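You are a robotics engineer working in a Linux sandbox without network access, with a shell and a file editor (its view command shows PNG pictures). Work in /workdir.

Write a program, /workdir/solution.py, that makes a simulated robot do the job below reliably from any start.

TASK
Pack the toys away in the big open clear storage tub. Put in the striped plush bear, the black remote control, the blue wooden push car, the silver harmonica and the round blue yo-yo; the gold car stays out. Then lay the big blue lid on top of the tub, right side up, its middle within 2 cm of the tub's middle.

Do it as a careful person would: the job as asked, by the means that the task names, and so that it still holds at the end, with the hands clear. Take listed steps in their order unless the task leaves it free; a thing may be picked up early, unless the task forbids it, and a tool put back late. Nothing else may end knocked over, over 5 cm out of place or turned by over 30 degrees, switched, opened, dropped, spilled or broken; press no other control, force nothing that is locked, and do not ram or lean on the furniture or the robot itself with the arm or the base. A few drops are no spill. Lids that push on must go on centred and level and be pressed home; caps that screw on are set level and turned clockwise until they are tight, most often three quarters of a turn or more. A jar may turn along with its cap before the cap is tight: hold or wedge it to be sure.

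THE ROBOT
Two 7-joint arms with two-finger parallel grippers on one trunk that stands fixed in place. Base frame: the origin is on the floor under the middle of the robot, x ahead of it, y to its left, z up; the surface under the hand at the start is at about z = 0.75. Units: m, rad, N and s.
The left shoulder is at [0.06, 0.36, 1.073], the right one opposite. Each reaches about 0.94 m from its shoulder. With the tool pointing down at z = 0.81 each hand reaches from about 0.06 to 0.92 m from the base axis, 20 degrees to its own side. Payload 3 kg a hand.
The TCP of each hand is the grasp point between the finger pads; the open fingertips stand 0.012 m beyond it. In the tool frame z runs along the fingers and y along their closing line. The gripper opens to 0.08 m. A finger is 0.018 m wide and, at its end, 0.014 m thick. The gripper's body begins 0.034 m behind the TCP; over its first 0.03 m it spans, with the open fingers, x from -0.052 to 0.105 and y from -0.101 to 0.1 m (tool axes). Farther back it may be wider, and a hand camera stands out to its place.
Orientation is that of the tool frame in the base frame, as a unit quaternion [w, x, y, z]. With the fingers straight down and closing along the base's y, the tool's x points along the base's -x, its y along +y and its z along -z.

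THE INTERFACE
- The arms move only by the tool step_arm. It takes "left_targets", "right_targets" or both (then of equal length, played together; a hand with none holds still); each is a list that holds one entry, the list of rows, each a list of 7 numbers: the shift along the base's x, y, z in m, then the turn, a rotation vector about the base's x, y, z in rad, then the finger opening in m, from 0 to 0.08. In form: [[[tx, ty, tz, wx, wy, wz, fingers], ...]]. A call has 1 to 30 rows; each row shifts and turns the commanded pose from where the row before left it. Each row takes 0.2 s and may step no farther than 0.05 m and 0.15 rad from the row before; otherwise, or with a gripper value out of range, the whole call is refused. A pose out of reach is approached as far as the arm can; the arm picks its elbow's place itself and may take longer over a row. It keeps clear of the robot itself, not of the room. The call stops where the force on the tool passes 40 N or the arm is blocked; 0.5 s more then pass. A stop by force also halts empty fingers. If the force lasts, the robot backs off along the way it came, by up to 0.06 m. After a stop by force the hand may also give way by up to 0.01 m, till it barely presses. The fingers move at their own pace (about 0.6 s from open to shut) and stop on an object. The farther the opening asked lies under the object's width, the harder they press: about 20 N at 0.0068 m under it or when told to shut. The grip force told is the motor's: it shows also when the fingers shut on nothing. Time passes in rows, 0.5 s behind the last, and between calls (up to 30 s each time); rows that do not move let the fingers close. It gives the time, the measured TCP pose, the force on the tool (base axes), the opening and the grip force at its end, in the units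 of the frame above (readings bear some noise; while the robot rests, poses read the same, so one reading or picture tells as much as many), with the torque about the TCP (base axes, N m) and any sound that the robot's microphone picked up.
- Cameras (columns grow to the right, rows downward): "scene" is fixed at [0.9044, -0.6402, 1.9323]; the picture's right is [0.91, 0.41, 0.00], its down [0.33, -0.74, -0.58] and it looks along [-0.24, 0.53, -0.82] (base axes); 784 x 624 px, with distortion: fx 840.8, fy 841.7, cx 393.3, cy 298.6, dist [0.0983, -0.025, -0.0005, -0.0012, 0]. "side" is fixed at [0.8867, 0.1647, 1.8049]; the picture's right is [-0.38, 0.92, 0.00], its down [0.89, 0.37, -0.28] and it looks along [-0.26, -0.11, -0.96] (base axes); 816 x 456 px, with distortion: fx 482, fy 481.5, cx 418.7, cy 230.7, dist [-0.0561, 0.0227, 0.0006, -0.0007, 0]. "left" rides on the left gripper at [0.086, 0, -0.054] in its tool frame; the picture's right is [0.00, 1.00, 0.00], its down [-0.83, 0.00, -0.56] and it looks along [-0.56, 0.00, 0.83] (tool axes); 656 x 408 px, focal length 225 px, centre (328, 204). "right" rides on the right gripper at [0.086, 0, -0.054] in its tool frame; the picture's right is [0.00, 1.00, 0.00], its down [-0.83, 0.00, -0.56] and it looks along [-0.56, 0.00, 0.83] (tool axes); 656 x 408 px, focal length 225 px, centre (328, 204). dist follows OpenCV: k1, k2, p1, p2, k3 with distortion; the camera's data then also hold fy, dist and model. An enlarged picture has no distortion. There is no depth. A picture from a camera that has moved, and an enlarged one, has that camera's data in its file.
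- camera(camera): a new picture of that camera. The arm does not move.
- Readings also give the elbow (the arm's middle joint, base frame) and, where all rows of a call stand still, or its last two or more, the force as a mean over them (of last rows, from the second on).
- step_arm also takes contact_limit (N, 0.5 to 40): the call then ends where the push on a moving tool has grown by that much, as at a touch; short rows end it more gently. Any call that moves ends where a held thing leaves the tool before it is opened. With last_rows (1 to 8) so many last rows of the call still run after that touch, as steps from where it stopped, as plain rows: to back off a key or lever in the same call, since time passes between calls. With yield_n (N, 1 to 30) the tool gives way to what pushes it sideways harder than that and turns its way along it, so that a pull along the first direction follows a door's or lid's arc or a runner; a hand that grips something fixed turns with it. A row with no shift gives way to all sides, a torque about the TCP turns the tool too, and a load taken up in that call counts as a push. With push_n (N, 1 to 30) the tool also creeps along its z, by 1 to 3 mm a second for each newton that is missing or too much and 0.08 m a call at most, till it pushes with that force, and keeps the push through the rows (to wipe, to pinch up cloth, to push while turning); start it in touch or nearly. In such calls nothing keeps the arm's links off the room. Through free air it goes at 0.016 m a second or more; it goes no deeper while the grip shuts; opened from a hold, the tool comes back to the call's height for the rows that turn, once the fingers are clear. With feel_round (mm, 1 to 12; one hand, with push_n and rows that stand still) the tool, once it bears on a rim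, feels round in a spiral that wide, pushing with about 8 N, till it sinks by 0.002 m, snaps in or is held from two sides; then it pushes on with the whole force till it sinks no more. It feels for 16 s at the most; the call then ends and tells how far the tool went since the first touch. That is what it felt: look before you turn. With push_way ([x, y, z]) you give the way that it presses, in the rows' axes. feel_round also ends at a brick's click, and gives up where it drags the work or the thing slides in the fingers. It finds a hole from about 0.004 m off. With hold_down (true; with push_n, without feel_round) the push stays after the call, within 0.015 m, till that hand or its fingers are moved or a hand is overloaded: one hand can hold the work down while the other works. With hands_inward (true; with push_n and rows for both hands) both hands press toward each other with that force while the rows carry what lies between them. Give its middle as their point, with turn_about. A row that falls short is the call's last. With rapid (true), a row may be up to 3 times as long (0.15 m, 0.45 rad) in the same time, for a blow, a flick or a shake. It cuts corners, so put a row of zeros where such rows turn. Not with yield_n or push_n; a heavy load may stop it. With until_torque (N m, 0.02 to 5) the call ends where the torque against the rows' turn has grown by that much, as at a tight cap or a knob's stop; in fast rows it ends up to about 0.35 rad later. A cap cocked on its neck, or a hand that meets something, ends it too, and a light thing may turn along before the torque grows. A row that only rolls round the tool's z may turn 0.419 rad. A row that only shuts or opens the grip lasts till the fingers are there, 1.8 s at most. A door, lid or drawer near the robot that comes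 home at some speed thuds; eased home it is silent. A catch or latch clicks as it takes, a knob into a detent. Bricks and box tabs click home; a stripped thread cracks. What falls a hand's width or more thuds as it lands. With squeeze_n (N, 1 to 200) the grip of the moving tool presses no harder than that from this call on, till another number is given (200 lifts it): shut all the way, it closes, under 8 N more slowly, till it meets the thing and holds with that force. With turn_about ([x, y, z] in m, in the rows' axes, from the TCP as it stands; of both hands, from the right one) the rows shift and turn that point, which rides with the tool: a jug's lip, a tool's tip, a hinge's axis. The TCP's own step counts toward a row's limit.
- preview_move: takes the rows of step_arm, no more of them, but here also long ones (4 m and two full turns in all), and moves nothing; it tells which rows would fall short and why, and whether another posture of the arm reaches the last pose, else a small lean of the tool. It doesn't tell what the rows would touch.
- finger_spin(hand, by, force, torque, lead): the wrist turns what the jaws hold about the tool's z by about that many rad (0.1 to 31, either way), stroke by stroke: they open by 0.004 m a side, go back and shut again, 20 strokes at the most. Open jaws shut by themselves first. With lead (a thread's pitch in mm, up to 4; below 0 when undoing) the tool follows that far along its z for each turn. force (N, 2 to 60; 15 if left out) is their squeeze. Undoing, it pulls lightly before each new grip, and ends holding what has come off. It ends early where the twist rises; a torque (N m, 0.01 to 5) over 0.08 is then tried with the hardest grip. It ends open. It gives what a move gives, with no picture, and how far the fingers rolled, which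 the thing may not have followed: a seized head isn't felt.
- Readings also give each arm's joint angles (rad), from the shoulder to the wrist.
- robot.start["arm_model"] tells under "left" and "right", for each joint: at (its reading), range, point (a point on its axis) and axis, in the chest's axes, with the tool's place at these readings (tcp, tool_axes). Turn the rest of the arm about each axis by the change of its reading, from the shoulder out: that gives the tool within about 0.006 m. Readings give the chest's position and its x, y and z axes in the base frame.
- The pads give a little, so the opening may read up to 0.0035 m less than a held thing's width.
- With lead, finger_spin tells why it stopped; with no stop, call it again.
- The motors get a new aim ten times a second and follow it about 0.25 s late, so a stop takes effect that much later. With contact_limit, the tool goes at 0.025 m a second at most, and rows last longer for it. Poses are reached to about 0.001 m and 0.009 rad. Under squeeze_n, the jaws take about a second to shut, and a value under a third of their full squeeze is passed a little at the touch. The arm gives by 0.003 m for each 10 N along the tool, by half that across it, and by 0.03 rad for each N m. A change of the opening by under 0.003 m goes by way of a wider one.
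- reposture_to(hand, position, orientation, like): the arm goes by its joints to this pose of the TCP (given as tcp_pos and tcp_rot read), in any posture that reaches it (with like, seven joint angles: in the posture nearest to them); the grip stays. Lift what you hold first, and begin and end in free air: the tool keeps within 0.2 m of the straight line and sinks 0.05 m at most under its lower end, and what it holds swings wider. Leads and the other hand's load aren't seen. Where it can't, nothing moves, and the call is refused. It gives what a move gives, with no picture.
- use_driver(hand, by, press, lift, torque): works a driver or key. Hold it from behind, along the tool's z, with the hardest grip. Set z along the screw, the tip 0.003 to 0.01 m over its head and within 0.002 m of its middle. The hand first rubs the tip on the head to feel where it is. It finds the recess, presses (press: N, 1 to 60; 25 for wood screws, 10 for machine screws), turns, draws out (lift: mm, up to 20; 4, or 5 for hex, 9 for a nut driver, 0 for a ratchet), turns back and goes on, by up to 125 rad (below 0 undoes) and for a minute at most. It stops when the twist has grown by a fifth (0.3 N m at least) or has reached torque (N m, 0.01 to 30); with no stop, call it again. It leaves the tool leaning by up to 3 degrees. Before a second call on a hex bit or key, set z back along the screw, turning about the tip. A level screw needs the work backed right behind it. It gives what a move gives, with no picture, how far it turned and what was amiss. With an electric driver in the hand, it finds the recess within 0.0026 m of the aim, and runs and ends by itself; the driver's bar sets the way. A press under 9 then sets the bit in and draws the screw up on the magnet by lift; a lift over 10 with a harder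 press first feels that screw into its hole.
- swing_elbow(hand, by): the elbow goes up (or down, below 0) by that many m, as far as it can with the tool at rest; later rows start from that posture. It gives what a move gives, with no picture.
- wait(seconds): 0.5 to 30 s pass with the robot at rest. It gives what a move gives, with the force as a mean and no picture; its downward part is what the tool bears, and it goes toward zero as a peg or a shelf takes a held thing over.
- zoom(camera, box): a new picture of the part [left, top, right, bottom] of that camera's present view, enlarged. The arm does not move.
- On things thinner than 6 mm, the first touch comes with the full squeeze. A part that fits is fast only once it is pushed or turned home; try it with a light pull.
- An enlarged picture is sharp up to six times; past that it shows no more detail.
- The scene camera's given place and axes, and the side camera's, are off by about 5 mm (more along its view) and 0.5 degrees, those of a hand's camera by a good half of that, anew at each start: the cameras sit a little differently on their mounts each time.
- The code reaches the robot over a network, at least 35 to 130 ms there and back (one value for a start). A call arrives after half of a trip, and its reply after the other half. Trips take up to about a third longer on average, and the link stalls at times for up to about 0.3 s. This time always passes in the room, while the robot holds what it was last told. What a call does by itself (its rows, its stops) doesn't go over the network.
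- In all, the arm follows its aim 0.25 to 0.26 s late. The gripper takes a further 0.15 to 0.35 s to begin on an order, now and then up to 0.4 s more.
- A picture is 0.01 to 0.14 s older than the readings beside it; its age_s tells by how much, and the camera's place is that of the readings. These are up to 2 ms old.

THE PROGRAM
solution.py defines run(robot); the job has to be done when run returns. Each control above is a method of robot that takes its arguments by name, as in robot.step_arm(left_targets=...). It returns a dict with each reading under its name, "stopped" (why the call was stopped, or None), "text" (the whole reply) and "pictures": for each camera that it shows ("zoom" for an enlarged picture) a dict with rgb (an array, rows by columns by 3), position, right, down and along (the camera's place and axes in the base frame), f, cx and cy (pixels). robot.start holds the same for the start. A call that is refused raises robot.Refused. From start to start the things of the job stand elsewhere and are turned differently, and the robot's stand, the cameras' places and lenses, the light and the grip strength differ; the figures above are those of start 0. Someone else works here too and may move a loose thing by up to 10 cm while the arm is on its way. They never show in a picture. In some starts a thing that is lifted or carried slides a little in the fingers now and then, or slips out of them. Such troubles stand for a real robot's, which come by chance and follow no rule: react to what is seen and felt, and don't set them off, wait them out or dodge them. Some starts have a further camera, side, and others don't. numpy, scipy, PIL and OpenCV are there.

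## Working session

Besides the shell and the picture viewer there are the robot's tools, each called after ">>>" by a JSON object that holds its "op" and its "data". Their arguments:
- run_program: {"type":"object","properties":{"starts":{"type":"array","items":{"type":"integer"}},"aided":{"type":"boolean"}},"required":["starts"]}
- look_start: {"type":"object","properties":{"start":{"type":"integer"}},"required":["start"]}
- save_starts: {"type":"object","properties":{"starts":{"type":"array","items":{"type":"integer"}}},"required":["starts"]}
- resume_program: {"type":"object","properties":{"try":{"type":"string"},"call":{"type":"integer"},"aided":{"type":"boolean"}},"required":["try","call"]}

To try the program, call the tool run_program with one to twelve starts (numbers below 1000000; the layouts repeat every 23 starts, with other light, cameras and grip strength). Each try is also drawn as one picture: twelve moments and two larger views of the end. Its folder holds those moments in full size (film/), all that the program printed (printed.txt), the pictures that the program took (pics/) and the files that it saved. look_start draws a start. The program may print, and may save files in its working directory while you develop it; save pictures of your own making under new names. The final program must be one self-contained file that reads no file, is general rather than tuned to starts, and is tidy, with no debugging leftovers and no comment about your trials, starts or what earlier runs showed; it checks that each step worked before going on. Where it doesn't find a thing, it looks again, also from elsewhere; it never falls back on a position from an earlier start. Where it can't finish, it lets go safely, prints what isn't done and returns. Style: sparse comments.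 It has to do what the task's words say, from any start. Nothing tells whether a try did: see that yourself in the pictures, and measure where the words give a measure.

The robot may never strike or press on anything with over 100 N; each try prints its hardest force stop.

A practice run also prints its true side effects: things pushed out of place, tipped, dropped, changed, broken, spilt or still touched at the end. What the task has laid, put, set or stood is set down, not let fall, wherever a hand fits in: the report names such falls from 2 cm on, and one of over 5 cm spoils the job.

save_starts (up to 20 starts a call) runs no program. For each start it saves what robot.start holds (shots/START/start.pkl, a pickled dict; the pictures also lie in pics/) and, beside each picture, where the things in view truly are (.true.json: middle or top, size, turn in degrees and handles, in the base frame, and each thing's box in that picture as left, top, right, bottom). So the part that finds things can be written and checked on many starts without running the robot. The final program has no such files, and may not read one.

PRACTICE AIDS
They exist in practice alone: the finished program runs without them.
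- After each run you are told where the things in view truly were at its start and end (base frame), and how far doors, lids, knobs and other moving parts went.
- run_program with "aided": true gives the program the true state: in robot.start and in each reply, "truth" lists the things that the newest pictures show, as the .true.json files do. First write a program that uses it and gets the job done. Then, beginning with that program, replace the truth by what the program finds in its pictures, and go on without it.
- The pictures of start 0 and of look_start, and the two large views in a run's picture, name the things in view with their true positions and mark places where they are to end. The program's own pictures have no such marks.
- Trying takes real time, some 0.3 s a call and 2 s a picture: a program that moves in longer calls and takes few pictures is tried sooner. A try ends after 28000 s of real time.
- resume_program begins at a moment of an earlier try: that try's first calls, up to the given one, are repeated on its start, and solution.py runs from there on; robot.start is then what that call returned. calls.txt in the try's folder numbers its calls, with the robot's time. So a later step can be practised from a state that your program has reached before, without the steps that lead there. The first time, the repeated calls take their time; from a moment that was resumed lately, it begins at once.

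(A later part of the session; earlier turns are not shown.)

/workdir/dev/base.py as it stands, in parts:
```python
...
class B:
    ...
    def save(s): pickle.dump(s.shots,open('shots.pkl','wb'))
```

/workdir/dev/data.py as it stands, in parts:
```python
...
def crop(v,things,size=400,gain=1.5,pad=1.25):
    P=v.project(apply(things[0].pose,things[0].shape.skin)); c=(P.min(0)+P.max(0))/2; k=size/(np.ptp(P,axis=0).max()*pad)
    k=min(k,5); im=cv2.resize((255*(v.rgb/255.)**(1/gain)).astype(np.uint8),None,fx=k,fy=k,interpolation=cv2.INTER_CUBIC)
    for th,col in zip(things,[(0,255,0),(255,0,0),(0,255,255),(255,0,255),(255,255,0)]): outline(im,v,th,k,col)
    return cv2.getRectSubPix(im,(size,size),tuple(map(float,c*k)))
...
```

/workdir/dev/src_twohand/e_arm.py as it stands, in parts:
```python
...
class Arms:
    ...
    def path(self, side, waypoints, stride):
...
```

>>> {"op": "run_program", "data": {"starts": [404,405,406,407,408,409,410,411,412,413,414,415]}}

```text
start 404: the program ran to its end; ended at 469 s after 194 calls; force stops 0; side effects: none; picture: runs/082_start404/film.png
truly, at the start (base frame, m): striped plush bear middle [0.613, -0.158, 0.78]; clear storage tub middle [0.56, 0.133, 0.804], turned -86.0 degrees; blue wooden push car middle [0.88, 0.145, 0.785], turned -73.0 degrees; black remote control middle [0.773, -0.143, 0.765], turned -43.0 degrees; yo-yo middle [0.856, 0.271, 0.768], turned -63.0 degrees; harmonica middle [0.806, 0.011, 0.76], turned 33.0 degrees; blue tub lid middle [0.39, -0.14, 0.757], turned -90.0 degrees; battery middle [0.61, 0.435, 0.761], turned 3.0 degrees; orange forward key middle [0.737, -0.132, 0.767], slid to -0.0 (shut 0.0, open 0.002); left car door middle [0.74, -0.348, 0.779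], turned to 0.0 degrees (shut 0.0, open 60.0); battery middle [0.61, 0.47, 0.761], turned 0.0 degrees; white battery tray middle [0.61, 0.47, 0.757], turned -90.0 degrees; rear axle middle [0.683, -0.382, 0.765], turned to -0.0 degrees (shut 0.0, open 360.0); gold toy car middle [0.735, -0.381, 0.781], turned -89.0 degrees; battery middle [0.61, 0.505, 0.761], turned -3.0 degrees; left front wheel middle [0.787, -0.344, 0.765], turned to 0.0 degrees (shut 0.0, open 360.0)
truly, at the end (base frame, m): striped plush bear middle [0.5, 0.116, 0.784]; clear storage tub middle [0.563, 0.133, 0.804], turned -86.0 degrees; blue wooden push car middle [0.623, 0.137, 0.789], turned -87.0 degrees; black remote control middle [0.564, 0.156, 0.769], turned 95.0 degrees; yo-yo middle [0.565, 0.063, 0.772], turned -159.0 degrees; harmonica middle [0.563, 0.166, 0.795], turned 95.0 degrees; blue tub lid middle [0.563, 0.133, 0.857], turned -86.0 degrees; sponge middle [0.6, 0.645, 0.766]; battery middle [0.61, 0.505, 0.761], turned -3.0 degrees; battery middle [0.61, 0.47, 0.761], turned 0.0 degrees; plastic cup middle [0.725, 0.67, 0.8], turned -90.0 degrees; white battery tray middle [0.61, 0.47, 0.757], turned -90.0 degrees; battery middle [0.61, 0.435, 0.761], turned 3.0 degrees; small steel screwdriver middle [0.71, -0.485, 0.754], turned -149.0 degrees; surface spray bottle trigger middle [0.894, 0.67, 0.93], turned to -0.0 degrees (shut 0.0, open 20.0); rear axle middle [0.683, -0.382, 0.765], turned to -0.0 degrees (shut 0.0, open 360.0)
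truly, parts that move: orange forward key slides from 0 (shut) to 2 (open) mm: -0 at the start, -0 to -0 on the way, -0 at the end; left car door turns from 0 (shut) to 60 (open) degrees: 0 at the start, 0 to 0 on the way, 0 at the end; rear axle turns from 0 (shut) to 360 (open) degrees: -0 at the start, -0 to -0 on the way, -0 at the end; left front wheel turns from 0 (shut) to 360 (open) degrees: 0 at the start, 0 to 0 on the way, 0 at the end; right car door turns from 0 (shut) to 60 (open) degrees: 0 at the start, 0 to 0 on the way, 0 at the end; black reverse key slides from 0 (shut) to 2 (open) mm: -0 at the start, -0 to -0 on the way, -0 at the end; rear push car wheels turns from 0 (shut) to 360 (open) degrees: 0 at the start, -24 to 0 on the way, -22.5 at the end; front push car wheels turns from 0 (shut) to 360 (open) degrees: 0 at the start, -20.9 to 0 on the way, -19.4 at the end

start 405: the program ran to its end; ended at 471 s after 199 calls; force stops 0; side effects: none; picture: runs/082_start405/film.png
truly, at the start (base frame, m): striped plush bear middle [0.609, -0.271, 0.78]; clear storage tub middle [0.49, 0.182, 0.804], turned 24.0 degrees; blue wooden push car middle [0.719, 0.067, 0.785], turned 54.0 degrees; black remote control middle [0.686, -0.078, 0.765], turned 46.0 degrees; yo-yo middle [0.825, 0.265, 0.768], turned -167.0 degrees; harmonica middle [0.569, -0.079, 0.76], turned -139.0 degrees; blue tub lid middle [0.37, -0.175, 0.757], turned -90.0 degrees; battery middle [0.56, 0.435, 0.761], turned 3.0 degrees; battery middle [0.56, 0.47, 0.761], turned 0.0 degrees; white battery tray middle [0.56, 0.47, 0.757], turned -90.0 degrees; battery middle [0.56, 0.505, 0.761], turned -3.0 degrees; front push car wheels middle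 [0.741, 0.098, 0.766], turned to 0.0 degrees (shut 0.0, open 360.0); kitchen scale tare button middle [0.729, 0.47, 0.769], slid to -0.0 (shut 0.0, open 0.002); rear push car wheels middle [0.697, 0.036, 0.766], turned to 0.0 degrees (shut 0.0, open 360.0); orange forward key middle [0.675, -0.113, 0.767], slid to -0.0 (shut 0.0, open 0.002)
truly, at the end (base frame, m): striped plush bear middle [0.426, 0.158, 0.785]; clear storage tub middle [0.49, 0.183, 0.804], turned 24.0 degrees; blue wooden push car middle [0.545, 0.192, 0.789], turned -66.0 degrees; black remote control middle [0.506, 0.151, 0.769], turned 114.0 degrees; yo-yo middle [0.452, 0.243, 0.772], turned 107.0 degrees; harmonica middle [0.506, 0.145, 0.795], turned 114.0 degrees; blue tub lid middle [0.49, 0.183, 0.857], turned -66.0 degrees; sponge middle [0.55, 0.645, 0.766]; plastic cup middle [0.675, 0.67, 0.8], turned -90.0 degrees; battery middle [0.56, 0.505, 0.761], turned -3.0 degrees; battery middle [0.56, 0.47, 0.761], turned 0.0 degrees; white battery tray middle [0.56, 0.47, 0.757], turned -90.0 degrees; battery middle [0.56, 0.435, 0.761], turned 3.0 degrees; surface spray bottle trigger middle [0.844, 0.67, 0.93], turned to -0.0 degrees (shut 0.0, open 20.0); small steel screwdriver middle [0.691, -0.52, 0.754], turned -149.0 degrees; rear axle middle [0.663, -0.416, 0.765], turned to -0.0 degrees (shut 0.0, open 360.0)
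truly, parts that move: front push car wheels turns from 0 (shut) to 360 (open) degrees: 0 at the start, -4.6 to 12.9 on the way, 12.9 at the end; kitchen scale tare button slides from 0 (shut) to 2 (open) mm: -0 at the start, -0 to -0 on the way, -0 at the end; rear push car wheels turns from 0 (shut) to 360 (open) degrees: 0 at the start, -2 to 12.9 on the way, 12.9 at the end; orange forward key slides from 0 (shut) to 2 (open) mm: -0 at the start, -0 to -0 on the way, -0 at the end; rear axle turns from 0 (shut) to 360 (open) degrees: -0 at the start, -0 to -0 on the way, -0 at the end; black reverse key slides from 0 (shut) to 2 (open) mm: -0 at the start, -0 to -0 on the way, -0 at the end; left car door turns from 0 (shut) to 60 (open) degrees: 0 at the start, 0 to 0 on the way, 0 at the end; right car door turns from 0 (shut) to 60 (open) degrees: 0 at the start, 0 to 0 on the way, 0 at the end

start 406: the program ran to its end; ended at 571 s after 244 calls; force stops 0; side effects: none; picture: runs/082_start406/film.png
truly, at the start (base frame, m): striped plush bear middle [0.655, 0.007, 0.78]; clear storage tub middle [0.528, 0.23, 0.804], turned -90.0 degrees; blue wooden push car middle [0.922, 0.136, 0.785], turned -122.0 degrees; black remote control middle [0.796, -0.189, 0.765], turned -23.0 degrees; yo-yo middle [0.869, -0.039, 0.768], turned -92.0 degrees; harmonica middle [0.719, 0.172, 0.76], turned 40.0 degrees; blue tub lid middle [0.408, -0.09, 0.757], turned -90.0 degrees; orange forward key middle [0.76, -0.191, 0.767], slid to -0.0 (shut 0.0, open 0.002); left car door middle [0.758, -0.298, 0.779], turned to 0.0 degrees (shut 0.0, open 60.0); black reverse key middle [0.789, -0.202, 0.766], slid to -0.0 (shut 0.0, open 0.002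); rear axle middle [0.701, -0.332, 0.765], turned to -0.0 degrees (shut 0.0, open 360.0); gold toy car middle [0.753, -0.331, 0.781], turned -89.0 degrees; right car door middle [0.759, -0.365, 0.779], turned to 0.0 degrees (shut 0.0, open 60.0); left front wheel middle [0.805, -0.294, 0.765], turned to 0.0 degrees (shut 0.0, open 360.0)
truly, at the end (base frame, m): striped plush bear middle [0.528, 0.292, 0.786]; clear storage tub middle [0.527, 0.225, 0.804], turned -90.0 degrees; blue wooden push car middle [0.522, 0.166, 0.789], turned 180.0 degrees; black remote control middle [0.492, 0.221, 0.769], turned -3.0 degrees; yo-yo middle [0.586, 0.227, 0.772], turned -83.0 degrees; harmonica middle [0.495, 0.222, 0.795], turned -179.0 degrees; blue tub lid middle [0.527, 0.225, 0.857], turned -89.0 degrees; battery middle [0.66, 0.555, 0.761], turned -3.0 degrees; sponge middle [0.65, 0.695, 0.766]; battery middle [0.66, 0.52, 0.761], turned 0.0 degrees; white battery tray middle [0.66, 0.52, 0.757], turned -90.0 degrees; battery middle [0.66, 0.485, 0.761], turned 3.0 degrees; plastic cup middle [0.775, 0.72, 0.8], turned -90.0 degrees; small steel screwdriver middle [0.728, -0.435, 0.754], turned -149.0 degrees; kitchen scale tare button middle [0.829, 0.52, 0.769], slid to -0.0 (shut 0.0, open 0.002)
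truly, parts that move: orange forward key slides from 0 (shut) to 2 (open) mm: -0 at the start, -0 to -0 on the way, -0 at the end; left car door turns from 0 (shut) to 60 (open) degrees: 0 at the start, 0 to 0 on the way, 0 at the end; black reverse key slides from 0 (shut) to 2 (open) mm: -0 at the start, -0 to -0 on the way, -0 at the end; rear axle turns from 0 (shut) to 360 (open) degrees: -0 at the start, -0 to -0 on the way, -0 at the end; right car door turns from 0 (shut) to 60 (open) degrees: 0 at the start, 0 to 0 on the way, 0 at the end; left front wheel turns from 0 (shut) to 360 (open) degrees: 0 at the start, 0 to 0 on the way, 0 at the end; right front wheel turns from 0 (shut) to 360 (open) degrees: 0 at the start, 0 to 0 on the way, 0 at the end; front push car wheels turns from 0 (shut) to 360 (open) degrees: 0 at the start, -11.7 to 100.8 on the way, 94.7 at the end

start 407: the program ran to its end; ended at 452 s after 187 calls; force stops 0; side effects: none; picture: runs/082_start407/film.png
truly, at the start (base frame, m): striped plush bear middle [0.587, -0.162, 0.78]; clear storage tub middle [0.556, 0.192, 0.804], turned 172.0 degrees; blue wooden push car middle [0.773, 0.149, 0.785], turned 87.0 degrees; black remote control middle [0.756, -0.26, 0.765], turned -6.0 degrees; yo-yo middle [0.896, 0.031, 0.768], turned 78.0 degrees; harmonica middle [0.768, -0.097, 0.76], turned 129.0 degrees; blue tub lid middle [0.37, -0.23, 0.757], turned -90.0 degrees; left car door middle [0.72, -0.437, 0.779], turned to 0.0 degrees (shut 0.0, open 60.0); rear axle middle [0.663, -0.471, 0.765], turned to -0.0 degrees (shut 0.0, open 360.0); gold toy car middle [0.715, -0.47, 0.781], turned -89.0 degrees; front push car wheels middle [0.775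, 0.187, 0.766], turned to 0.0 degrees (shut 0.0, open 360.0); battery middle [0.56, 0.385, 0.761], turned 3.0 degrees
truly, at the end (base frame, m): striped plush bear middle [0.538, 0.134, 0.785]; clear storage tub middle [0.551, 0.201, 0.804], turned 172.0 degrees; blue wooden push car middle [0.568, 0.253, 0.789], turned -8.0 degrees; black remote control middle [0.581, 0.198, 0.769], turned 173.0 degrees; yo-yo middle [0.484, 0.21, 0.772], turned 57.0 degrees; harmonica middle [0.589, 0.2, 0.795], turned -8.0 degrees; blue tub lid middle [0.551, 0.201, 0.857], turned -98.0 degrees; sponge middle [0.55, 0.595, 0.766]; plastic cup middle [0.675, 0.62, 0.8], turned -90.0 degrees; battery middle [0.56, 0.455, 0.761], turned -3.0 degrees; surface spray bottle trigger middle [0.844, 0.62, 0.93], turned to -0.0 degrees (shut 0.0, open 20.0); rear axle middle [0.663, -0.471, 0.765], turned to -0.0 degrees (shut 0.0, open 360.0); battery middle [0.56, 0.42, 0.761], turned 0.0 degrees; right car door middle [0.721, -0.504, 0.779], turned to 0.0 degrees (shut 0.0, open 60.0); white battery tray middle [0.56, 0.42, 0.757], turned -90.0 degrees; small steel screwdriver middle [0.69, -0.575, 0.754], turned -149.0 degrees
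truly, parts that move: left car door turns from 0 (shut) to 60 (open) degrees: 0 at the start, 0 to 0 on the way, 0 at the end; rear axle turns from 0 (shut) to 360 (open) degrees: -0 at the start, -0 to -0 on the way, -0 at the end; front push car wheels turns from 0 (shut) to 360 (open) degrees: 0 at the start, 0 to 17 on the way, 17 at the end; kitchen scale tare button slides from 0 (shut) to 2 (open) mm: -0 at the start, -0 to -0 on the way, -0 at the end; orange forward key slides from 0 (shut) to 2 (open) mm: -0 at the start, -0 to -0 on the way, -0 at the end; black reverse key slides from 0 (shut) to 2 (open) mm: -0 at the start, -0 to -0 on the way, -0 at the end; rear push car wheels turns from 0 (shut) to 360 (open) degrees: 0 at the start, -2.5 to 6 on the way, 6 at the end; clear pencil case lid turns from 0 (shut) to 110 (open) degrees: 134.7 at the start, 134.7 to 134.7 on the way, 134.7 at the end

start 408: the program ran to its end; ended at 458 s after 200 calls; force stops 0; side effects: none; picture: runs/082_start408/film.png
truly, at the start (base frame, m): striped plush bear middle [0.604, -0.209, 0.78]; clear storage tub middle [0.49, 0.078, 0.804], turned -90.0 degrees; blue wooden push car middle [0.719, 0.204, 0.785], turned -30.0 degrees; black remote control middle [0.759, -0.182, 0.765], turned -62.0 degrees; yo-yo middle [0.88, 0.12, 0.768], turned -3.0 degrees; harmonica middle [0.881, -0.022, 0.76], turned 166.0 degrees; blue tub lid middle [0.37, -0.242, 0.757], turned -90.0 degrees; battery middle [0.56, 0.285, 0.761], turned 3.0 degrees; orange forward key middle [0.729, -0.16, 0.767], slid to -0.0 (shut 0.0, open 0.002); black reverse key middle [0.745, -0.187, 0.766], slid to -0.0 (shut 0.0, open 0.002); battery middle [0.56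, 0.32, 0.761], turned 0.0 degrees; rear push car wheels middle [0.686, 0.223, 0.766], turned to 0.0 degrees (shut 0.0, open 360.0); white battery tray middle [0.56, 0.32, 0.757], turned -90.0 degrees; battery middle [0.56, 0.355, 0.761], turned -3.0 degrees
truly, at the end (base frame, m): striped plush bear middle [0.494, 0.011, 0.786]; clear storage tub middle [0.49, 0.079, 0.804], turned -90.0 degrees; blue wooden push car middle [0.48, 0.138, 0.789], turned -176.0 degrees; black remote control middle [0.454, 0.083, 0.769], turned -1.0 degrees; yo-yo middle [0.546, 0.068, 0.772], turned -9.0 degrees; harmonica middle [0.454, 0.082, 0.795], turned -2.0 degrees; blue tub lid middle [0.49, 0.079, 0.857], turned -88.0 degrees; sponge middle [0.55, 0.495, 0.766]; plastic cup middle [0.675, 0.52, 0.8], turned -90.0 degrees; rear axle middle [0.663, -0.484, 0.765], turned to -0.0 degrees (shut 0.0, open 360.0); surface spray bottle trigger middle [0.844, 0.52, 0.93], turned to -0.0 degrees (shut 0.0, open 20.0); right car door middle [0.721, -0.517, 0.779], turned to 0.0 degrees (shut 0.0, open 60.0); small steel screwdriver middle [0.69, -0.587, 0.754], turned -149.0 degrees; gold toy car middle [0.715, -0.483, 0.781], turned -89.0 degrees; left car door middle [0.72, -0.45, 0.779], turned to 0.0 degrees (shut 0.0, open 60.0); microfibre cloth middle [0.501, 0.809, 0.743], its own corners [[0.346, 0.968, 0.744], [0.343, 0.665, 0.744], [0.647, 0.657, 0.743], [0.649, 0.959, 0.746]], 100% lying open
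truly, parts that move: orange forward key slides from 0 (shut) to 2 (open) mm: -0 at the start, -0 to -0 on the way, -0 at the end; black reverse key slides from 0 (shut) to 2 (open) mm: -0 at the start, -0 to -0 on the way, -0 at the end; rear push car wheels turns from 0 (shut) to 360 (open) degrees: 0 at the start, -83.5 to 0 on the way, -71 at the end; kitchen scale tare button slides from 0 (shut) to 2 (open) mm: -0 at the start, -0 to -0 on the way, -0 at the end; front push car wheels turns from 0 (shut) to 360 (open) degrees: 0 at the start, -13.1 to 0 on the way, -1.8 at the end; surface spray bottle trigger turns from 0 (shut) to 20 (open) degrees: -0 at the start, -0 to -0 on the way, -0 at the end; left car door turns from 0 (shut) to 60 (open) degrees: 0 at the start, 0 to 0 on the way, 0 at the end; rear axle turns from 0 (shut) to 360 (open) degrees: -0 at the start, -0 to -0 on the way, -0 at the end

start 409: the program ran to its end; ended at 649 s after 277 calls; force stops 0; side effects: none; picture: runs/082_start409/film.png
truly, at the start (base frame, m): striped plush bear middle [0.646, -0.153, 0.78]; clear storage tub middle [0.471, 0.121, 0.804], turned 60.0 degrees; blue wooden push car middle [0.899, 0.225, 0.785], turned -146.0 degrees; black remote control middle [0.771, -0.352, 0.765], turned 5.0 degrees; yo-yo middle [0.701, 0.213, 0.768], turned -158.0 degrees; harmonica middle [0.876, 0.047, 0.76], turned -172.0 degrees; blue tub lid middle [0.401, -0.19, 0.757], turned -90.0 degrees; rear axle middle [0.695, -0.432, 0.765], turned to -0.0 degrees (shut 0.0, open 360.0); left car door middle [0.752, -0.398, 0.779], turned to 0.0 degrees (shut 0.0, open 60.0); battery middle [0.56, 0.385, 0.761], turned 3.0 degrees; gold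 toy car middle [0.747, -0.431, 0.781], turned -89.0 degrees
truly, at the end (base frame, m): striped plush bear middle [0.412, 0.148, 0.785]; clear storage tub middle [0.473, 0.12, 0.804], turned 60.0 degrees; blue wooden push car middle [0.516, 0.081, 0.789], turned 53.0 degrees; black remote control middle [0.453, 0.089, 0.769], turned 59.0 degrees; yo-yo middle [0.493, 0.176, 0.772], turned 63.0 degrees; harmonica middle [0.457, 0.089, 0.795], turned 61.0 degrees; blue tub lid middle [0.473, 0.12, 0.857], turned -120.0 degrees; sponge middle [0.55, 0.595, 0.766]; plastic cup middle [0.675, 0.62, 0.8], turned -90.0 degrees; battery middle [0.56, 0.455, 0.761], turned -3.0 degrees; battery middle [0.56, 0.42, 0.761], turned 0.0 degrees; white battery tray middle [0.56, 0.42, 0.757], turned -90.0 degrees; battery middle [0.56, 0.385, 0.761], turned 3.0 degrees; rear axle middle [0.695, -0.432, 0.765], turned to -0.0 degrees (shut 0.0, open 360.0); small steel screwdriver middle [0.722, -0.535, 0.754], turned -149.0 degrees; right car door middle [0.753, -0.465, 0.779], turned to 0.0 degrees (shut 0.0, open 60.0)
truly, parts that move: rear axle turns from 0 (shut) to 360 (open) degrees: -0 at the start, -0 to -0 on the way, -0 at the end; left car door turns from 0 (shut) to 60 (open) degrees: 0 at the start, 0 to 0 on the way, 0 at the end; kitchen scale tare button slides from 0 (shut) to 2 (open) mm: -0 at the start, -0 to -0 on the way, -0 at the end; right car door turns from 0 (shut) to 60 (open) degrees: 0 at the start, 0 to 0 on the way, 0 at the end; orange forward key slides from 0 (shut) to 2 (open) mm: -0 at the start, -0 to -0 on the way, -0 at the end; black reverse key slides from 0 (shut) to 2 (open) mm: -0 at the start, -0 to -0 on the way, -0 at the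 end; front push car wheels turns from 0 (shut) to 360 (open) degrees: 0 at the start, -0.6 to 42.6 on the way, 10.3 at the end; clear pencil case lid turns from 0 (shut) to 110 (open) degrees: 134.7 at the start, 134.7 to 134.7 on the way, 134.7 at the end

start 410: the program ran to its end; ended at 409 s after 171 calls; force stops 0; side effects: none; picture: runs/082_start410/film.png
truly, at the start (base frame, m): striped plush bear middle [0.609, -0.276, 0.78]; clear storage tub middle [0.454, 0.13, 0.804], turned -90.0 degrees; blue wooden push car middle [0.626, 0.071, 0.785], turned -108.0 degrees; black remote control middle [0.743, -0.233, 0.765], turned -60.0 degrees; yo-yo middle [0.855, -0.012, 0.768], turned 80.0 degrees; harmonica middle [0.622, -0.091, 0.76], turned 54.0 degrees; blue tub lid middle [0.334, -0.19, 0.757], turned -90.0 degrees; rear push car wheels middle [0.638, 0.107, 0.766], turned to 0.0 degrees (shut 0.0, open 360.0); front push car wheels middle [0.614, 0.035, 0.766], turned to 0.0 degrees (shut 0.0, open 360.0); left car door middle [0.685, -0.398, 0.779], turned to 0.0 degrees (shut 0.0, open 60.0); rear axle middle [0.628, -0.432, 0.765], turned to -0.0 degrees (shut 0.0, open 360.0); gold toy car middle [0.68, -0.431, 0.781], turned -89.0 degrees; battery middle [0.56, 0.385, 0.761], turned 3.0 degrees; kitchen scale tare button middle [0.729, 0.42, 0.769], slid to -0.0 (shut 0.0, open 0.002); right car door middle [0.686, -0.465, 0.779], turned to 0.0 degrees (shut 0.0, open 60.0); left front wheel middle [0.732, -0.394, 0.765], turned to 0.0 degrees (shut 0.0, open 360.0)
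truly, at the end (base frame, m): striped plush bear middle [0.452, 0.077, 0.784]; clear storage tub middle [0.455, 0.135, 0.804], turned -90.0 degrees; blue wooden push car middle [0.463, 0.189, 0.789], turned -1.0 degrees; black remote control middle [0.489, 0.136, 0.769], turned -2.0 degrees; yo-yo middle [0.396, 0.134, 0.772], turned -75.0 degrees; harmonica middle [0.498, 0.14, 0.795], turned -1.0 degrees; blue tub lid middle [0.455, 0.134, 0.857], turned -91.0 degrees; sponge middle [0.55, 0.595, 0.766]; plastic cup middle [0.675, 0.62, 0.8], turned -90.0 degrees; battery middle [0.56, 0.455, 0.761], turned -3.0 degrees; surface spray bottle trigger middle [0.844, 0.62, 0.93], turned to -0.0 degrees (shut 0.0, open 20.0); small steel screwdriver middle [0.655, -0.535, 0.754], turned -149.0 degrees; battery middle [0.56, 0.42, 0.761], turned 0.0 degrees; right car door middle [0.686, -0.465, 0.779], turned to 0.0 degrees (shut 0.0, open 60.0); rear axle middle [0.628, -0.432, 0.765], turned to -0.0 degrees (shut 0.0, open 360.0); white battery tray middle [0.56, 0.42, 0.757], turned -90.0 degrees
truly, parts that move: rear push car wheels turns from 0 (shut) to 360 (open) degrees: 0 at the start, -4.3 to 0 on the way, -3.6 at the end; front push car wheels turns from 0 (shut) to 360 (open) degrees: 0 at the start, -2.4 to 0 on the way, -0.1 at the end; left car door turns from 0 (shut) to 60 (open) degrees: 0 at the start, 0 to 0 on the way, 0 at the end; rear axle turns from 0 (shut) to 360 (open) degrees: -0 at the start, -0 to -0 on the way, -0 at the end; kitchen scale tare button slides from 0 (shut) to 2 (open) mm: -0 at the start, -0 to -0 on the way, -0 at the end; right car door turns from 0 (shut) to 60 (open) degrees: 0 at the start, 0 to 0 on the way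, 0 at the end; left front wheel turns from 0 (shut) to 360 (open) degrees: 0 at the start, 0 to 0 on the way, 0 at the end; orange forward key slides from 0 (shut) to 2 (open) mm: -0 at the start, -0 to -0 on the way, -0 at the end

start 411: the program ran to its end; ended at 394 s after 172 calls; force stops 0; side effects: none; picture: runs/082_start411/film.png
truly, at the start (base frame, m): striped plush bear middle [0.502, -0.37, 0.78]; clear storage tub middle [0.487, 0.186, 0.804], turned 109.0 degrees; blue wooden push car middle [0.852, 0.381, 0.785], turned -1.0 degrees; black remote control middle [0.713, -0.092, 0.765], turned 3.0 degrees; yo-yo middle [0.875, 0.132, 0.768], turned 96.0 degrees; harmonica middle [0.691, 0.054, 0.76], turned -64.0 degrees; blue tub lid middle [0.37, -0.167, 0.757], turned -90.0 degrees; rear axle middle [0.663, -0.409, 0.765], turned to -0.0 degrees (shut 0.0, open 360.0); left car door middle [0.72, -0.375, 0.779], turned to 0.0 degrees (shut 0.0, open 60.0); battery middle [0.56, 0.485, 0.761], turned 3.0 degrees; gold toy car middle [0.715, -0.408, 0.781], turned -89.0 degrees; rear push car wheels middle [0.814, 0.381, 0.766], turned to 0.0 degrees (shut 0.0, open 360.0)
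truly, at the end (base frame, m): striped plush bear middle [0.461, 0.249, 0.785]; clear storage tub middle [0.487, 0.185, 0.804], turned 110.0 degrees; blue wooden push car middle [0.518, 0.137, 0.789], turned 20.0 degrees; black remote control middle [0.522, 0.191, 0.769], turned -162.0 degrees; yo-yo middle [0.436, 0.167, 0.772], turned -73.0 degrees; harmonica middle [0.52, 0.197, 0.795], turned -160.0 degrees; blue tub lid middle [0.487, 0.185, 0.857], turned -70.0 degrees; battery middle [0.56, 0.555, 0.761], turned -3.0 degrees; sponge middle [0.55, 0.695, 0.766]; battery middle [0.56, 0.52, 0.761], turned 0.0 degrees; white battery tray middle [0.56, 0.52, 0.757], turned -90.0 degrees; battery middle [0.56, 0.485, 0.761], turned 3.0 degrees; plastic cup middle [0.675, 0.72, 0.8], turned -90.0 degrees; kitchen scale tare button middle [0.729, 0.52, 0.769], slid to -0.0 (shut 0.0, open 0.002); small steel screwdriver middle [0.691, -0.513, 0.754], turned -149.0 degrees; right car door middle [0.721, -0.442, 0.779], turned to 0.0 degrees (shut 0.0, open 60.0)
truly, parts that move: rear axle turns from 0 (shut) to 360 (open) degrees: -0 at the start, -0 to -0 on the way, -0 at the end; left car door turns from 0 (shut) to 60 (open) degrees: 0 at the start, 0 to 0 on the way, 0 at the end; rear push car wheels turns from 0 (shut) to 360 (open) degrees: 0 at the start, -13.8 to 0 on the way, -13.5 at the end; left front wheel turns from 0 (shut) to 360 (open) degrees: 0 at the start, 0 to 0 on the way, 0 at the end; orange forward key slides from 0 (shut) to 2 (open) mm: -0 at the start, -0 to -0 on the way, -0 at the end; right car door turns from 0 (shut) to 60 (open) degrees: 0 at the start, 0 to 0 on the way, 0 at the end; black reverse key slides from 0 (shut)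 to 2 (open) mm: -0 at the start, -0 to -0 on the way, -0 at the end; clear pencil case lid turns from 0 (shut) to 110 (open) degrees: 134.7 at the start, 134.7 to 134.7 on the way, 134.7 at the end

start 412: the program ran to its end; ended at 471 s after 199 calls; force stops 0; side effects: none; picture: runs/082_start412/film.png
truly, at the start (base frame, m): striped plush bear middle [0.607, -0.201, 0.78]; clear storage tub middle [0.543, 0.144, 0.804], turned 106.0 degrees; blue wooden push car middle [0.769, 0.291, 0.785], turned -79.0 degrees; black remote control middle [0.761, -0.229, 0.765], turned -77.0 degrees; yo-yo middle [0.873, -0.006, 0.768], turned 128.0 degrees; harmonica middle [0.57, -0.076, 0.76], turned 167.0 degrees; blue tub lid middle [0.37, -0.228, 0.757], turned -90.0 degrees; battery middle [0.56, 0.385, 0.761], turned 3.0 degrees; battery middle [0.56, 0.42, 0.761], turned 0.0 degrees; white battery tray middle [0.56, 0.42, 0.757], turned -90.0 degrees; battery middle [0.56, 0.455, 0.761], turned -3.0 degrees; front push car wheels middle [0.776, 0.254, 0.766], turned to -0.0 degrees (shut 0.0, open 360.0)
truly, at the end (base frame, m): striped plush bear middle [0.567, 0.083, 0.785]; clear storage tub middle [0.543, 0.145, 0.804], turned 106.0 degrees; blue wooden push car middle [0.537, 0.204, 0.789], turned 14.0 degrees; black remote control middle [0.569, 0.154, 0.769], turned -167.0 degrees; yo-yo middle [0.485, 0.117, 0.772], turned 136.0 degrees; harmonica middle [0.576, 0.157, 0.795], turned 15.0 degrees; blue tub lid middle [0.543, 0.145, 0.857], turned -72.0 degrees; sponge middle [0.55, 0.595, 0.766]; plastic cup middle [0.675, 0.62, 0.8], turned -90.0 degrees; battery middle [0.56, 0.455, 0.761], turned -3.0 degrees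; surface spray bottle trigger middle [0.844, 0.62, 0.93], turned to -0.0 degrees (shut 0.0, open 20.0); battery middle [0.56, 0.42, 0.761], turned 0.0 degrees; rear axle middle [0.663, -0.47, 0.765], turned to -0.0 degrees (shut 0.0, open 360.0); white battery tray middle [0.56, 0.42, 0.757], turned -90.0 degrees; right car door middle [0.721, -0.503, 0.779], turned to 0.0 degrees (shut 0.0, open 60.0); small steel screwdriver middle [0.69, -0.574, 0.754], turned -149.0 degrees
truly, parts that move: front push car wheels turns from 0 (shut) to 360 (open) degrees: -0 at the start, -0 to 15.6 on the way, 15.6 at the end; orange forward key slides from 0 (shut) to 2 (open) mm: -0 at the start, -0 to -0 on the way, -0 at the end; black reverse key slides from 0 (shut) to 2 (open) mm: -0 at the start, -0 to -0 on the way, -0 at the end; rear axle turns from 0 (shut) to 360 (open) degrees: -0 at the start, -0 to -0 on the way, -0 at the end; left car door turns from 0 (shut) to 60 (open) degrees: 0 at the start, 0 to 0 on the way, 0 at the end; rear push car wheels turns from 0 (shut) to 360 (open) degrees: -0 at the start, -0 to 9.5 on the way, 9.5 at the end; clear pencil case lid turns from 0 (shut) to 110 (open) degrees: 134.7 at the start, 134.7 to 134.7 on the way, 134.7 at the end; kitchen scale tare button slides from 0 (shut) to 2 (open) mm: -0 at the start, -0 to -0 on the way, -0 at the end

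start 413: the program ran to its end; ended at 751 s after 334 calls; force stops 0; side effects: none; picture: runs/082_start413/film.png
truly, at the start (base frame, m): striped plush bear middle [0.543, -0.238, 0.78]; clear storage tub middle [0.482, 0.014, 0.804], turned -86.0 degrees; blue wooden push car middle [0.639, 0.301, 0.785], turned 84.0 degrees; black remote control middle [0.703, -0.382, 0.765], turned -25.0 degrees; yo-yo middle [0.918, -0.113, 0.768], turned 62.0 degrees; harmonica middle [0.772, -0.024, 0.76], turned -100.0 degrees; blue tub lid middle [0.317, -0.29, 0.757], turned -90.0 degrees; rear push car wheels middle [0.635, 0.263, 0.766], turned to 0.0 degrees (shut 0.0, open 360.0); kitchen scale tare button middle [0.729, 0.32, 0.769], slid to -0.0 (shut 0.0, open 0.002); battery middle [0.56, 0.285, 0.761], turned 3.0 degrees; front push car wheels middle [0.643, 0.339, 0.766], turned to 0.0 degrees (shut 0.0, open 360.0); battery middle [0.56, 0.32, 0.761], turned 0.0 degrees; orange forward key middle [0.667, -0.383, 0.767], slid to -0.0 (shut 0.0, open 0.002); white battery tray middle [0.56, 0.32, 0.757], turned -90.0 degrees; battery middle [0.56, 0.355, 0.761], turned -3.0 degrees; black reverse key middle [0.696, -0.394, 0.766], slid to -0.0 (shut 0.0, open 0.002)
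truly, at the end (base frame, m): striped plush bear middle [0.417, 0.007, 0.786]; clear storage tub middle [0.483, 0.014, 0.804], turned -86.0 degrees; blue wooden push car middle [0.535, 0.005, 0.789], turned -86.0 degrees; black remote control middle [0.474, -0.012, 0.769], turned 84.0 degrees; yo-yo middle [0.468, 0.078, 0.781], turned -82.0 degrees; harmonica middle [0.477, -0.029, 0.795], turned -87.0 degrees; blue tub lid middle [0.483, 0.014, 0.857], turned -87.0 degrees; sponge middle [0.55, 0.495, 0.766]; plastic cup middle [0.675, 0.52, 0.8], turned -90.0 degrees; right car door middle [0.668, -0.564, 0.779], turned to 0.0 degrees (shut 0.0, open 60.0); gold toy car middle [0.662, -0.531, 0.781], turned -89.0 degrees; left car door middle [0.667, -0.497, 0.779], turned to 0.0 degrees (shut 0.0, open 60.0); small steel screwdriver middle [0.638, -0.635, 0.754], turned -149.0 degrees; surface spray bottle trigger middle [0.844, 0.52, 0.93], turned to -0.0 degrees (shut 0.0, open 20.0); left front wheel middle [0.714, -0.494, 0.765], turned to 0.0 degrees (shut 0.0, open 360.0); microfibre cloth middle [0.501, 0.809, 0.743], its own corners [[0.346, 0.968, 0.744], [0.343, 0.665, 0.744], [0.647, 0.657, 0.743], [0.649, 0.959, 0.746]], 100% lying open
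truly, parts that move: rear push car wheels turns from 0 (shut) to 360 (open) degrees: 0 at the start, 0 to 66.8 on the way, 60.3 at the end; kitchen scale tare button slides from 0 (shut) to 2 (open) mm: -0 at the start, -0 to -0 on the way, -0 at the end; front push car wheels turns from 0 (shut) to 360 (open) degrees: 0 at the start, 0 to 114.5 on the way, 114.5 at the end; orange forward key slides from 0 (shut) to 2 (open) mm: -0 at the start, -0 to -0 on the way, -0 at the end; black reverse key slides from 0 (shut) to 2 (open) mm: -0 at the start, -0 to -0 on the way, -0 at the end; surface spray bottle trigger turns from 0 (shut) to 20 (open) degrees: -0 at the start, -0 to -0 on the way, -0 at the end; left car door turns from 0 (shut) to 60 (open) degrees: 0 at the start, 0 to 0 on the way, 0 at the end; rear axle turns from 0 (shut) to 360 (open) degrees: -0 at the start, -0 to -0 on the way, -0 at the end

start 414: the program ran to its end; ended at 764 s after 313 calls; force stops 0; side effects: none; picture: runs/082_start414/film.png
truly, at the start (base frame, m): striped plush bear middle [0.68, -0.143, 0.78]; clear storage tub middle [0.562, 0.225, 0.804], turned 159.0 degrees; blue wooden push car middle [0.812, 0.374, 0.785], turned -168.0 degrees; black remote control middle [0.772, -0.191, 0.765], turned 111.0 degrees; yo-yo middle [0.771, 0.215, 0.768], turned -81.0 degrees; harmonica middle [0.697, 0.013, 0.76], turned -14.0 degrees; blue tub lid middle [0.42, -0.098, 0.757], turned -90.0 degrees; battery middle [0.61, 0.435, 0.761], turned 3.0 degrees; battery middle [0.61, 0.47, 0.761], turned 0.0 degrees; white battery tray middle [0.61, 0.47, 0.757], turned -90.0 degrees; battery middle [0.61, 0.505, 0.761], turned -3.0 degrees
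truly, at the end (base frame, m): striped plush bear middle [0.62, 0.204, 0.785]; clear storage tub middle [0.56, 0.226, 0.804], turned 159.0 degrees; blue wooden push car middle [0.515, 0.253, 0.789], turned 73.0 degrees; black remote control middle [0.567, 0.253, 0.769], turned -113.0 degrees; yo-yo middle [0.546, 0.159, 0.772], turned -172.0 degrees; harmonica middle [0.567, 0.268, 0.795], turned -110.0 degrees; blue tub lid middle [0.56, 0.226, 0.857], turned -111.0 degrees; sponge middle [0.6, 0.645, 0.766]; battery middle [0.61, 0.505, 0.761], turned -3.0 degrees; battery middle [0.61, 0.47, 0.761], turned 0.0 degrees; plastic cup middle [0.725, 0.67, 0.8], turned -90.0 degrees; white battery tray middle [0.61, 0.47, 0.757], turned -90.0 degrees; battery middle [0.61, 0.435, 0.761], turned 3.0 degrees; surface spray bottle trigger middle [0.894, 0.67, 0.93], turned to -0.0 degrees (shut 0.0, open 20.0); kitchen scale tare button middle [0.779, 0.47, 0.769], slid to -0.0 (shut 0.0, open 0.002); small steel screwdriver middle [0.741, -0.444, 0.754], turned -149.0 degrees
truly, parts that move: rear axle turns from 0 (shut) to 360 (open) degrees: -0 at the start, -0 to -0 on the way, -0 at the end; left car door turns from 0 (shut) to 60 (open) degrees: 0 at the start, 0 to 0 on the way, 0 at the end; right car door turns from 0 (shut) to 60 (open) degrees: 0 at the start, 0 to 0 on the way, 0 at the end; black reverse key slides from 0 (shut) to 2 (open) mm: -0 at the start, -0 to -0 on the way, -0 at the end; front push car wheels turns from 0 (shut) to 360 (open) degrees: 0 at the start, -0.2 to 3.2 on the way, 3.1 at the end; orange forward key slides from 0 (shut) to 2 (open) mm: -0 at the start, -0 to -0 on the way, -0 at the end; left front wheel turns from 0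 (shut) to 360 (open) degrees: 0 at the start, 0 to 0 on the way, 0 at the end; kitchen scale tare button slides from 0 (shut) to 2 (open) mm: -0 at the start, -0 to -0 on the way, -0 at the end

start 415: the program ran to its end; ended at 420 s after 178 calls; force stops 0; side effects: none; picture: runs/082_start415/film.png
truly, at the start (base frame, m): striped plush bear middle [0.607, -0.129, 0.78]; clear storage tub middle [0.524, 0.132, 0.804], turned -168.0 degrees; blue wooden push car middle [0.939, 0.319, 0.785], turned -37.0 degrees; black remote control middle [0.816, -0.159, 0.765], turned -94.0 degrees; yo-yo middle [0.902, 0.171, 0.768], turned -148.0 degrees; harmonica middle [0.723, 0.02, 0.76], turned 86.0 degrees; blue tub lid middle [0.378, -0.19, 0.757], turned -90.0 degrees; battery middle [0.61, 0.385, 0.761], turned 3.0 degrees; battery middle [0.61, 0.42, 0.761], turned 0.0 degrees; left car door middle [0.728, -0.398, 0.779], turned to 0.0 degrees (shut 0.0, open 60.0); white battery tray middle [0.61, 0.42, 0.757], turned -90.0 degrees; black reverse key middle [0.802, -0.156, 0.766], slid to -0.0 (shut 0.0, open 0.002); rear axle middle [0.671, -0.432, 0.765], turned to -0.0 degrees (shut 0.0, open 360.0); orange forward key middle [0.802, -0.125, 0.767], slid to -0.0 (shut 0.0, open 0.002); battery middle [0.61, 0.455, 0.761], turned -3.0 degrees; gold toy car middle [0.723, -0.431, 0.781], turned -89.0 degrees
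truly, at the end (base frame, m): striped plush bear middle [0.459, 0.112, 0.786]; clear storage tub middle [0.524, 0.133, 0.804], turned -168.0 degrees; blue wooden push car middle [0.577, 0.154, 0.789], turned 102.0 degrees; black remote control middle [0.518, 0.163, 0.769], turned -77.0 degrees; yo-yo middle [0.534, 0.074, 0.772], turned 121.0 degrees; harmonica middle [0.515, 0.166, 0.795], turned 102.0 degrees; blue tub lid middle [0.524, 0.133, 0.857], turned -79.0 degrees; sponge middle [0.6, 0.595, 0.766]; plastic cup middle [0.725, 0.62, 0.8], turned -90.0 degrees; battery middle [0.61, 0.455, 0.761], turned -3.0 degrees; battery middle [0.61, 0.42, 0.761], turned 0.0 degrees; white battery tray middle [0.61, 0.42, 0.757], turned -90.0 degrees; small steel screwdriver middle [0.698, -0.535, 0.754], turned -149.0 degrees; rear axle middle [0.671, -0.432, 0.765], turned to -0.0 degrees (shut 0.0, open 360.0); right car door middle [0.729, -0.465, 0.779], turned to 0.0 degrees (shut 0.0, open 60.0); battery middle [0.61, 0.385, 0.761], turned 3.0 degrees
truly, parts that move: left car door turns from 0 (shut) to 60 (open) degrees: 0 at the start, 0 to 0 on the way, 0 at the end; black reverse key slides from 0 (shut) to 2 (open) mm: -0 at the start, -0 to -0 on the way, -0 at the end; rear axle turns from 0 (shut) to 360 (open) degrees: -0 at the start, -0 to -0 on the way, -0 at the end; orange forward key slides from 0 (shut) to 2 (open) mm: -0 at the start, -0 to -0 on the way, -0 at the end; right car door turns from 0 (shut) to 60 (open) degrees: 0 at the start, 0 to 0 on the way, 0 at the end; left front wheel turns from 0 (shut) to 360 (open) degrees: 0 at the start, 0 to 0 on the way, 0 at the end; kitchen scale tare button slides from 0 (shut) to 2 (open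) mm: -0 at the start, -0 to -0 on the way, -0 at the end; surface spray bottle trigger turns from 0 (shut) to 20 (open) degrees: -0 at the start, -0 to -0 on the way, -0 at the end
```

```bash
cd /workdir && wc -c runs/082_*/printed.txt | tail -13 | awk '{printf "%s ", $1}'; echo; for s in 404 405 406 407 408 409 410 411 412 413 414 415; do echo -n "$s:$(ls runs/082_start$s/pics/*.png | wc -l) "; done; echo; cat dev/sheet.py; ls runs/082_start414; sed -n 1,3p runs/082_start414/calls.txt
```

```text
0 0 0 0 0 0 0 0 0 0 0 0 0 
404:64 405:63 406:77 407:57 408:63 409:77 410:52 411:52 412:58 413:87 414:83 415:57 
import sys,glob,os
from PIL import Image, ImageDraw
run,a,b=sys.argv[1],int(sys.argv[2]),int(sys.argv[3])
cols=int(sys.argv[4]) if len(sys.argv)>4 else 5
fs=[f for f in sorted(glob.glob(f'/workdir/runs/{run}/pics/*.png')) if a<=int(os.path.basename(f)[:3])<=b]
w=min(656,1600//cols); h=int(w*408/656)
S=Image.new('RGB',(cols*w,(len(fs)+cols-1)//cols*h))
for i,f in enumerate(fs):
    im=Image.open(f).convert('RGB').resize((w,h)); ImageDraw.Draw(im).text((4,4),os.path.basename(f),fill=(255,255,0)); S.paste(im,((i%cols)*w,(i//cols)*h))
S.save('/tmp/sheet.png'); print(len(fs))
calls.txt
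film
film.png
pics
printed.txt
solution.py
1 2.6 s step_arm
2 2.8 s camera
3 2.9 s camera
```

View /workdir/runs/082_start414/film.png

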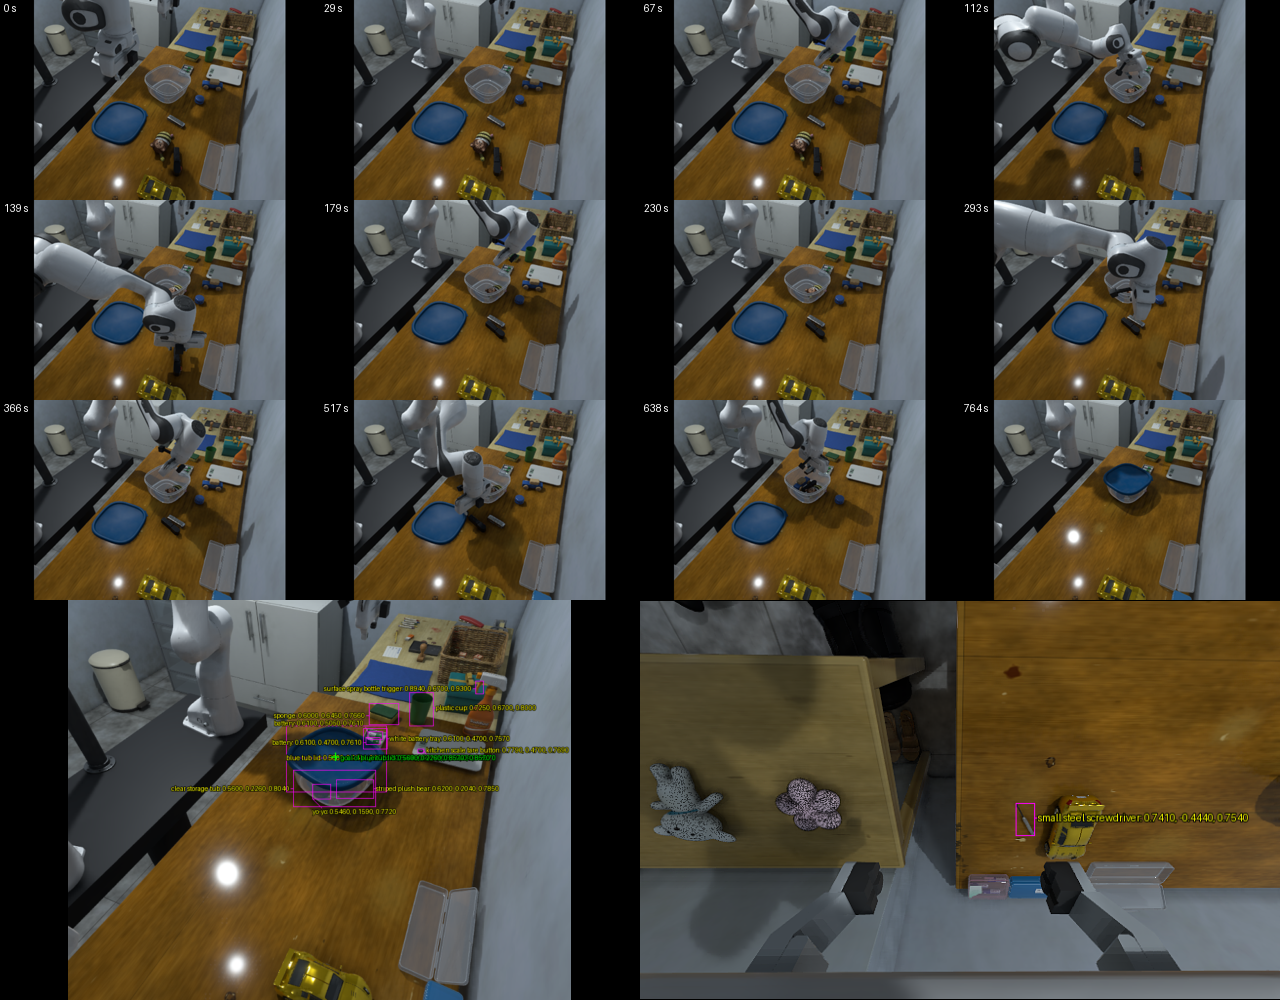

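```bash
cd /workdir && grep camera runs/082_start414/calls.txt | awk '{print $1"@"int($2)}' > /tmp/a; ls runs/082_start414/pics | grep png | grep -v ^000 | sed 's/.png//' > /tmp/b; paste -d: /tmp/a /tmp/b | sed -n 18,56p | tr '\n' ' '; python3 - <<'E'
import glob,os
from PIL import Image, ImageDraw
fs=[f for f in sorted(glob.glob('/workdir/runs/082_start414/pics/*right.png')) if 70<=int(os.path.basename(f)[:3])<=260]
print(len(fs))
cols=5;w=320;h=199
S=Image.new('RGB',(cols*w,(len(fs)+cols-1)//cols*h))
for i,f in enumerate(fs):
    im=Image.open(f).convert('RGB').crop((128,80,528,329)).resize((w,h)); ImageDraw.Draw(im).text((4,4),os.path.basename(f),fill=(255,255,0)); S.paste(im,((i%cols)*w,(i//cols)*h))
S.save('/tmp/sheet.png')
E
```

```text
51@122:066_left 53@124:069_left 58@137:075_right 61@144:079_right 72@170:093_left 74@172:095_left 76@176:097_left 78@179:100_left 81@190:104_left 95@221:120_right 97@223:122_right 102@236:128_left 104@238:130_left 107@248:134_left 122@292:152_right 124@295:154_right 129@308:160_left 131@310:162_left 134@321:165_left 146@350:179_right 148@353:181_right 153@366:187_left 155@368:189_left 158@379:192_left 163@393:198_left 174@419:210_right 176@421:212_right 181@435:217_left 183@437:220_left 186@447:223_left 200@492:239_right 202@494:241_right 207@508:246_left 209@510:248_left 211@517:251_left 214@523:254_left 217@530:257_left 225@550:266_left 227@553:268_left 12
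```

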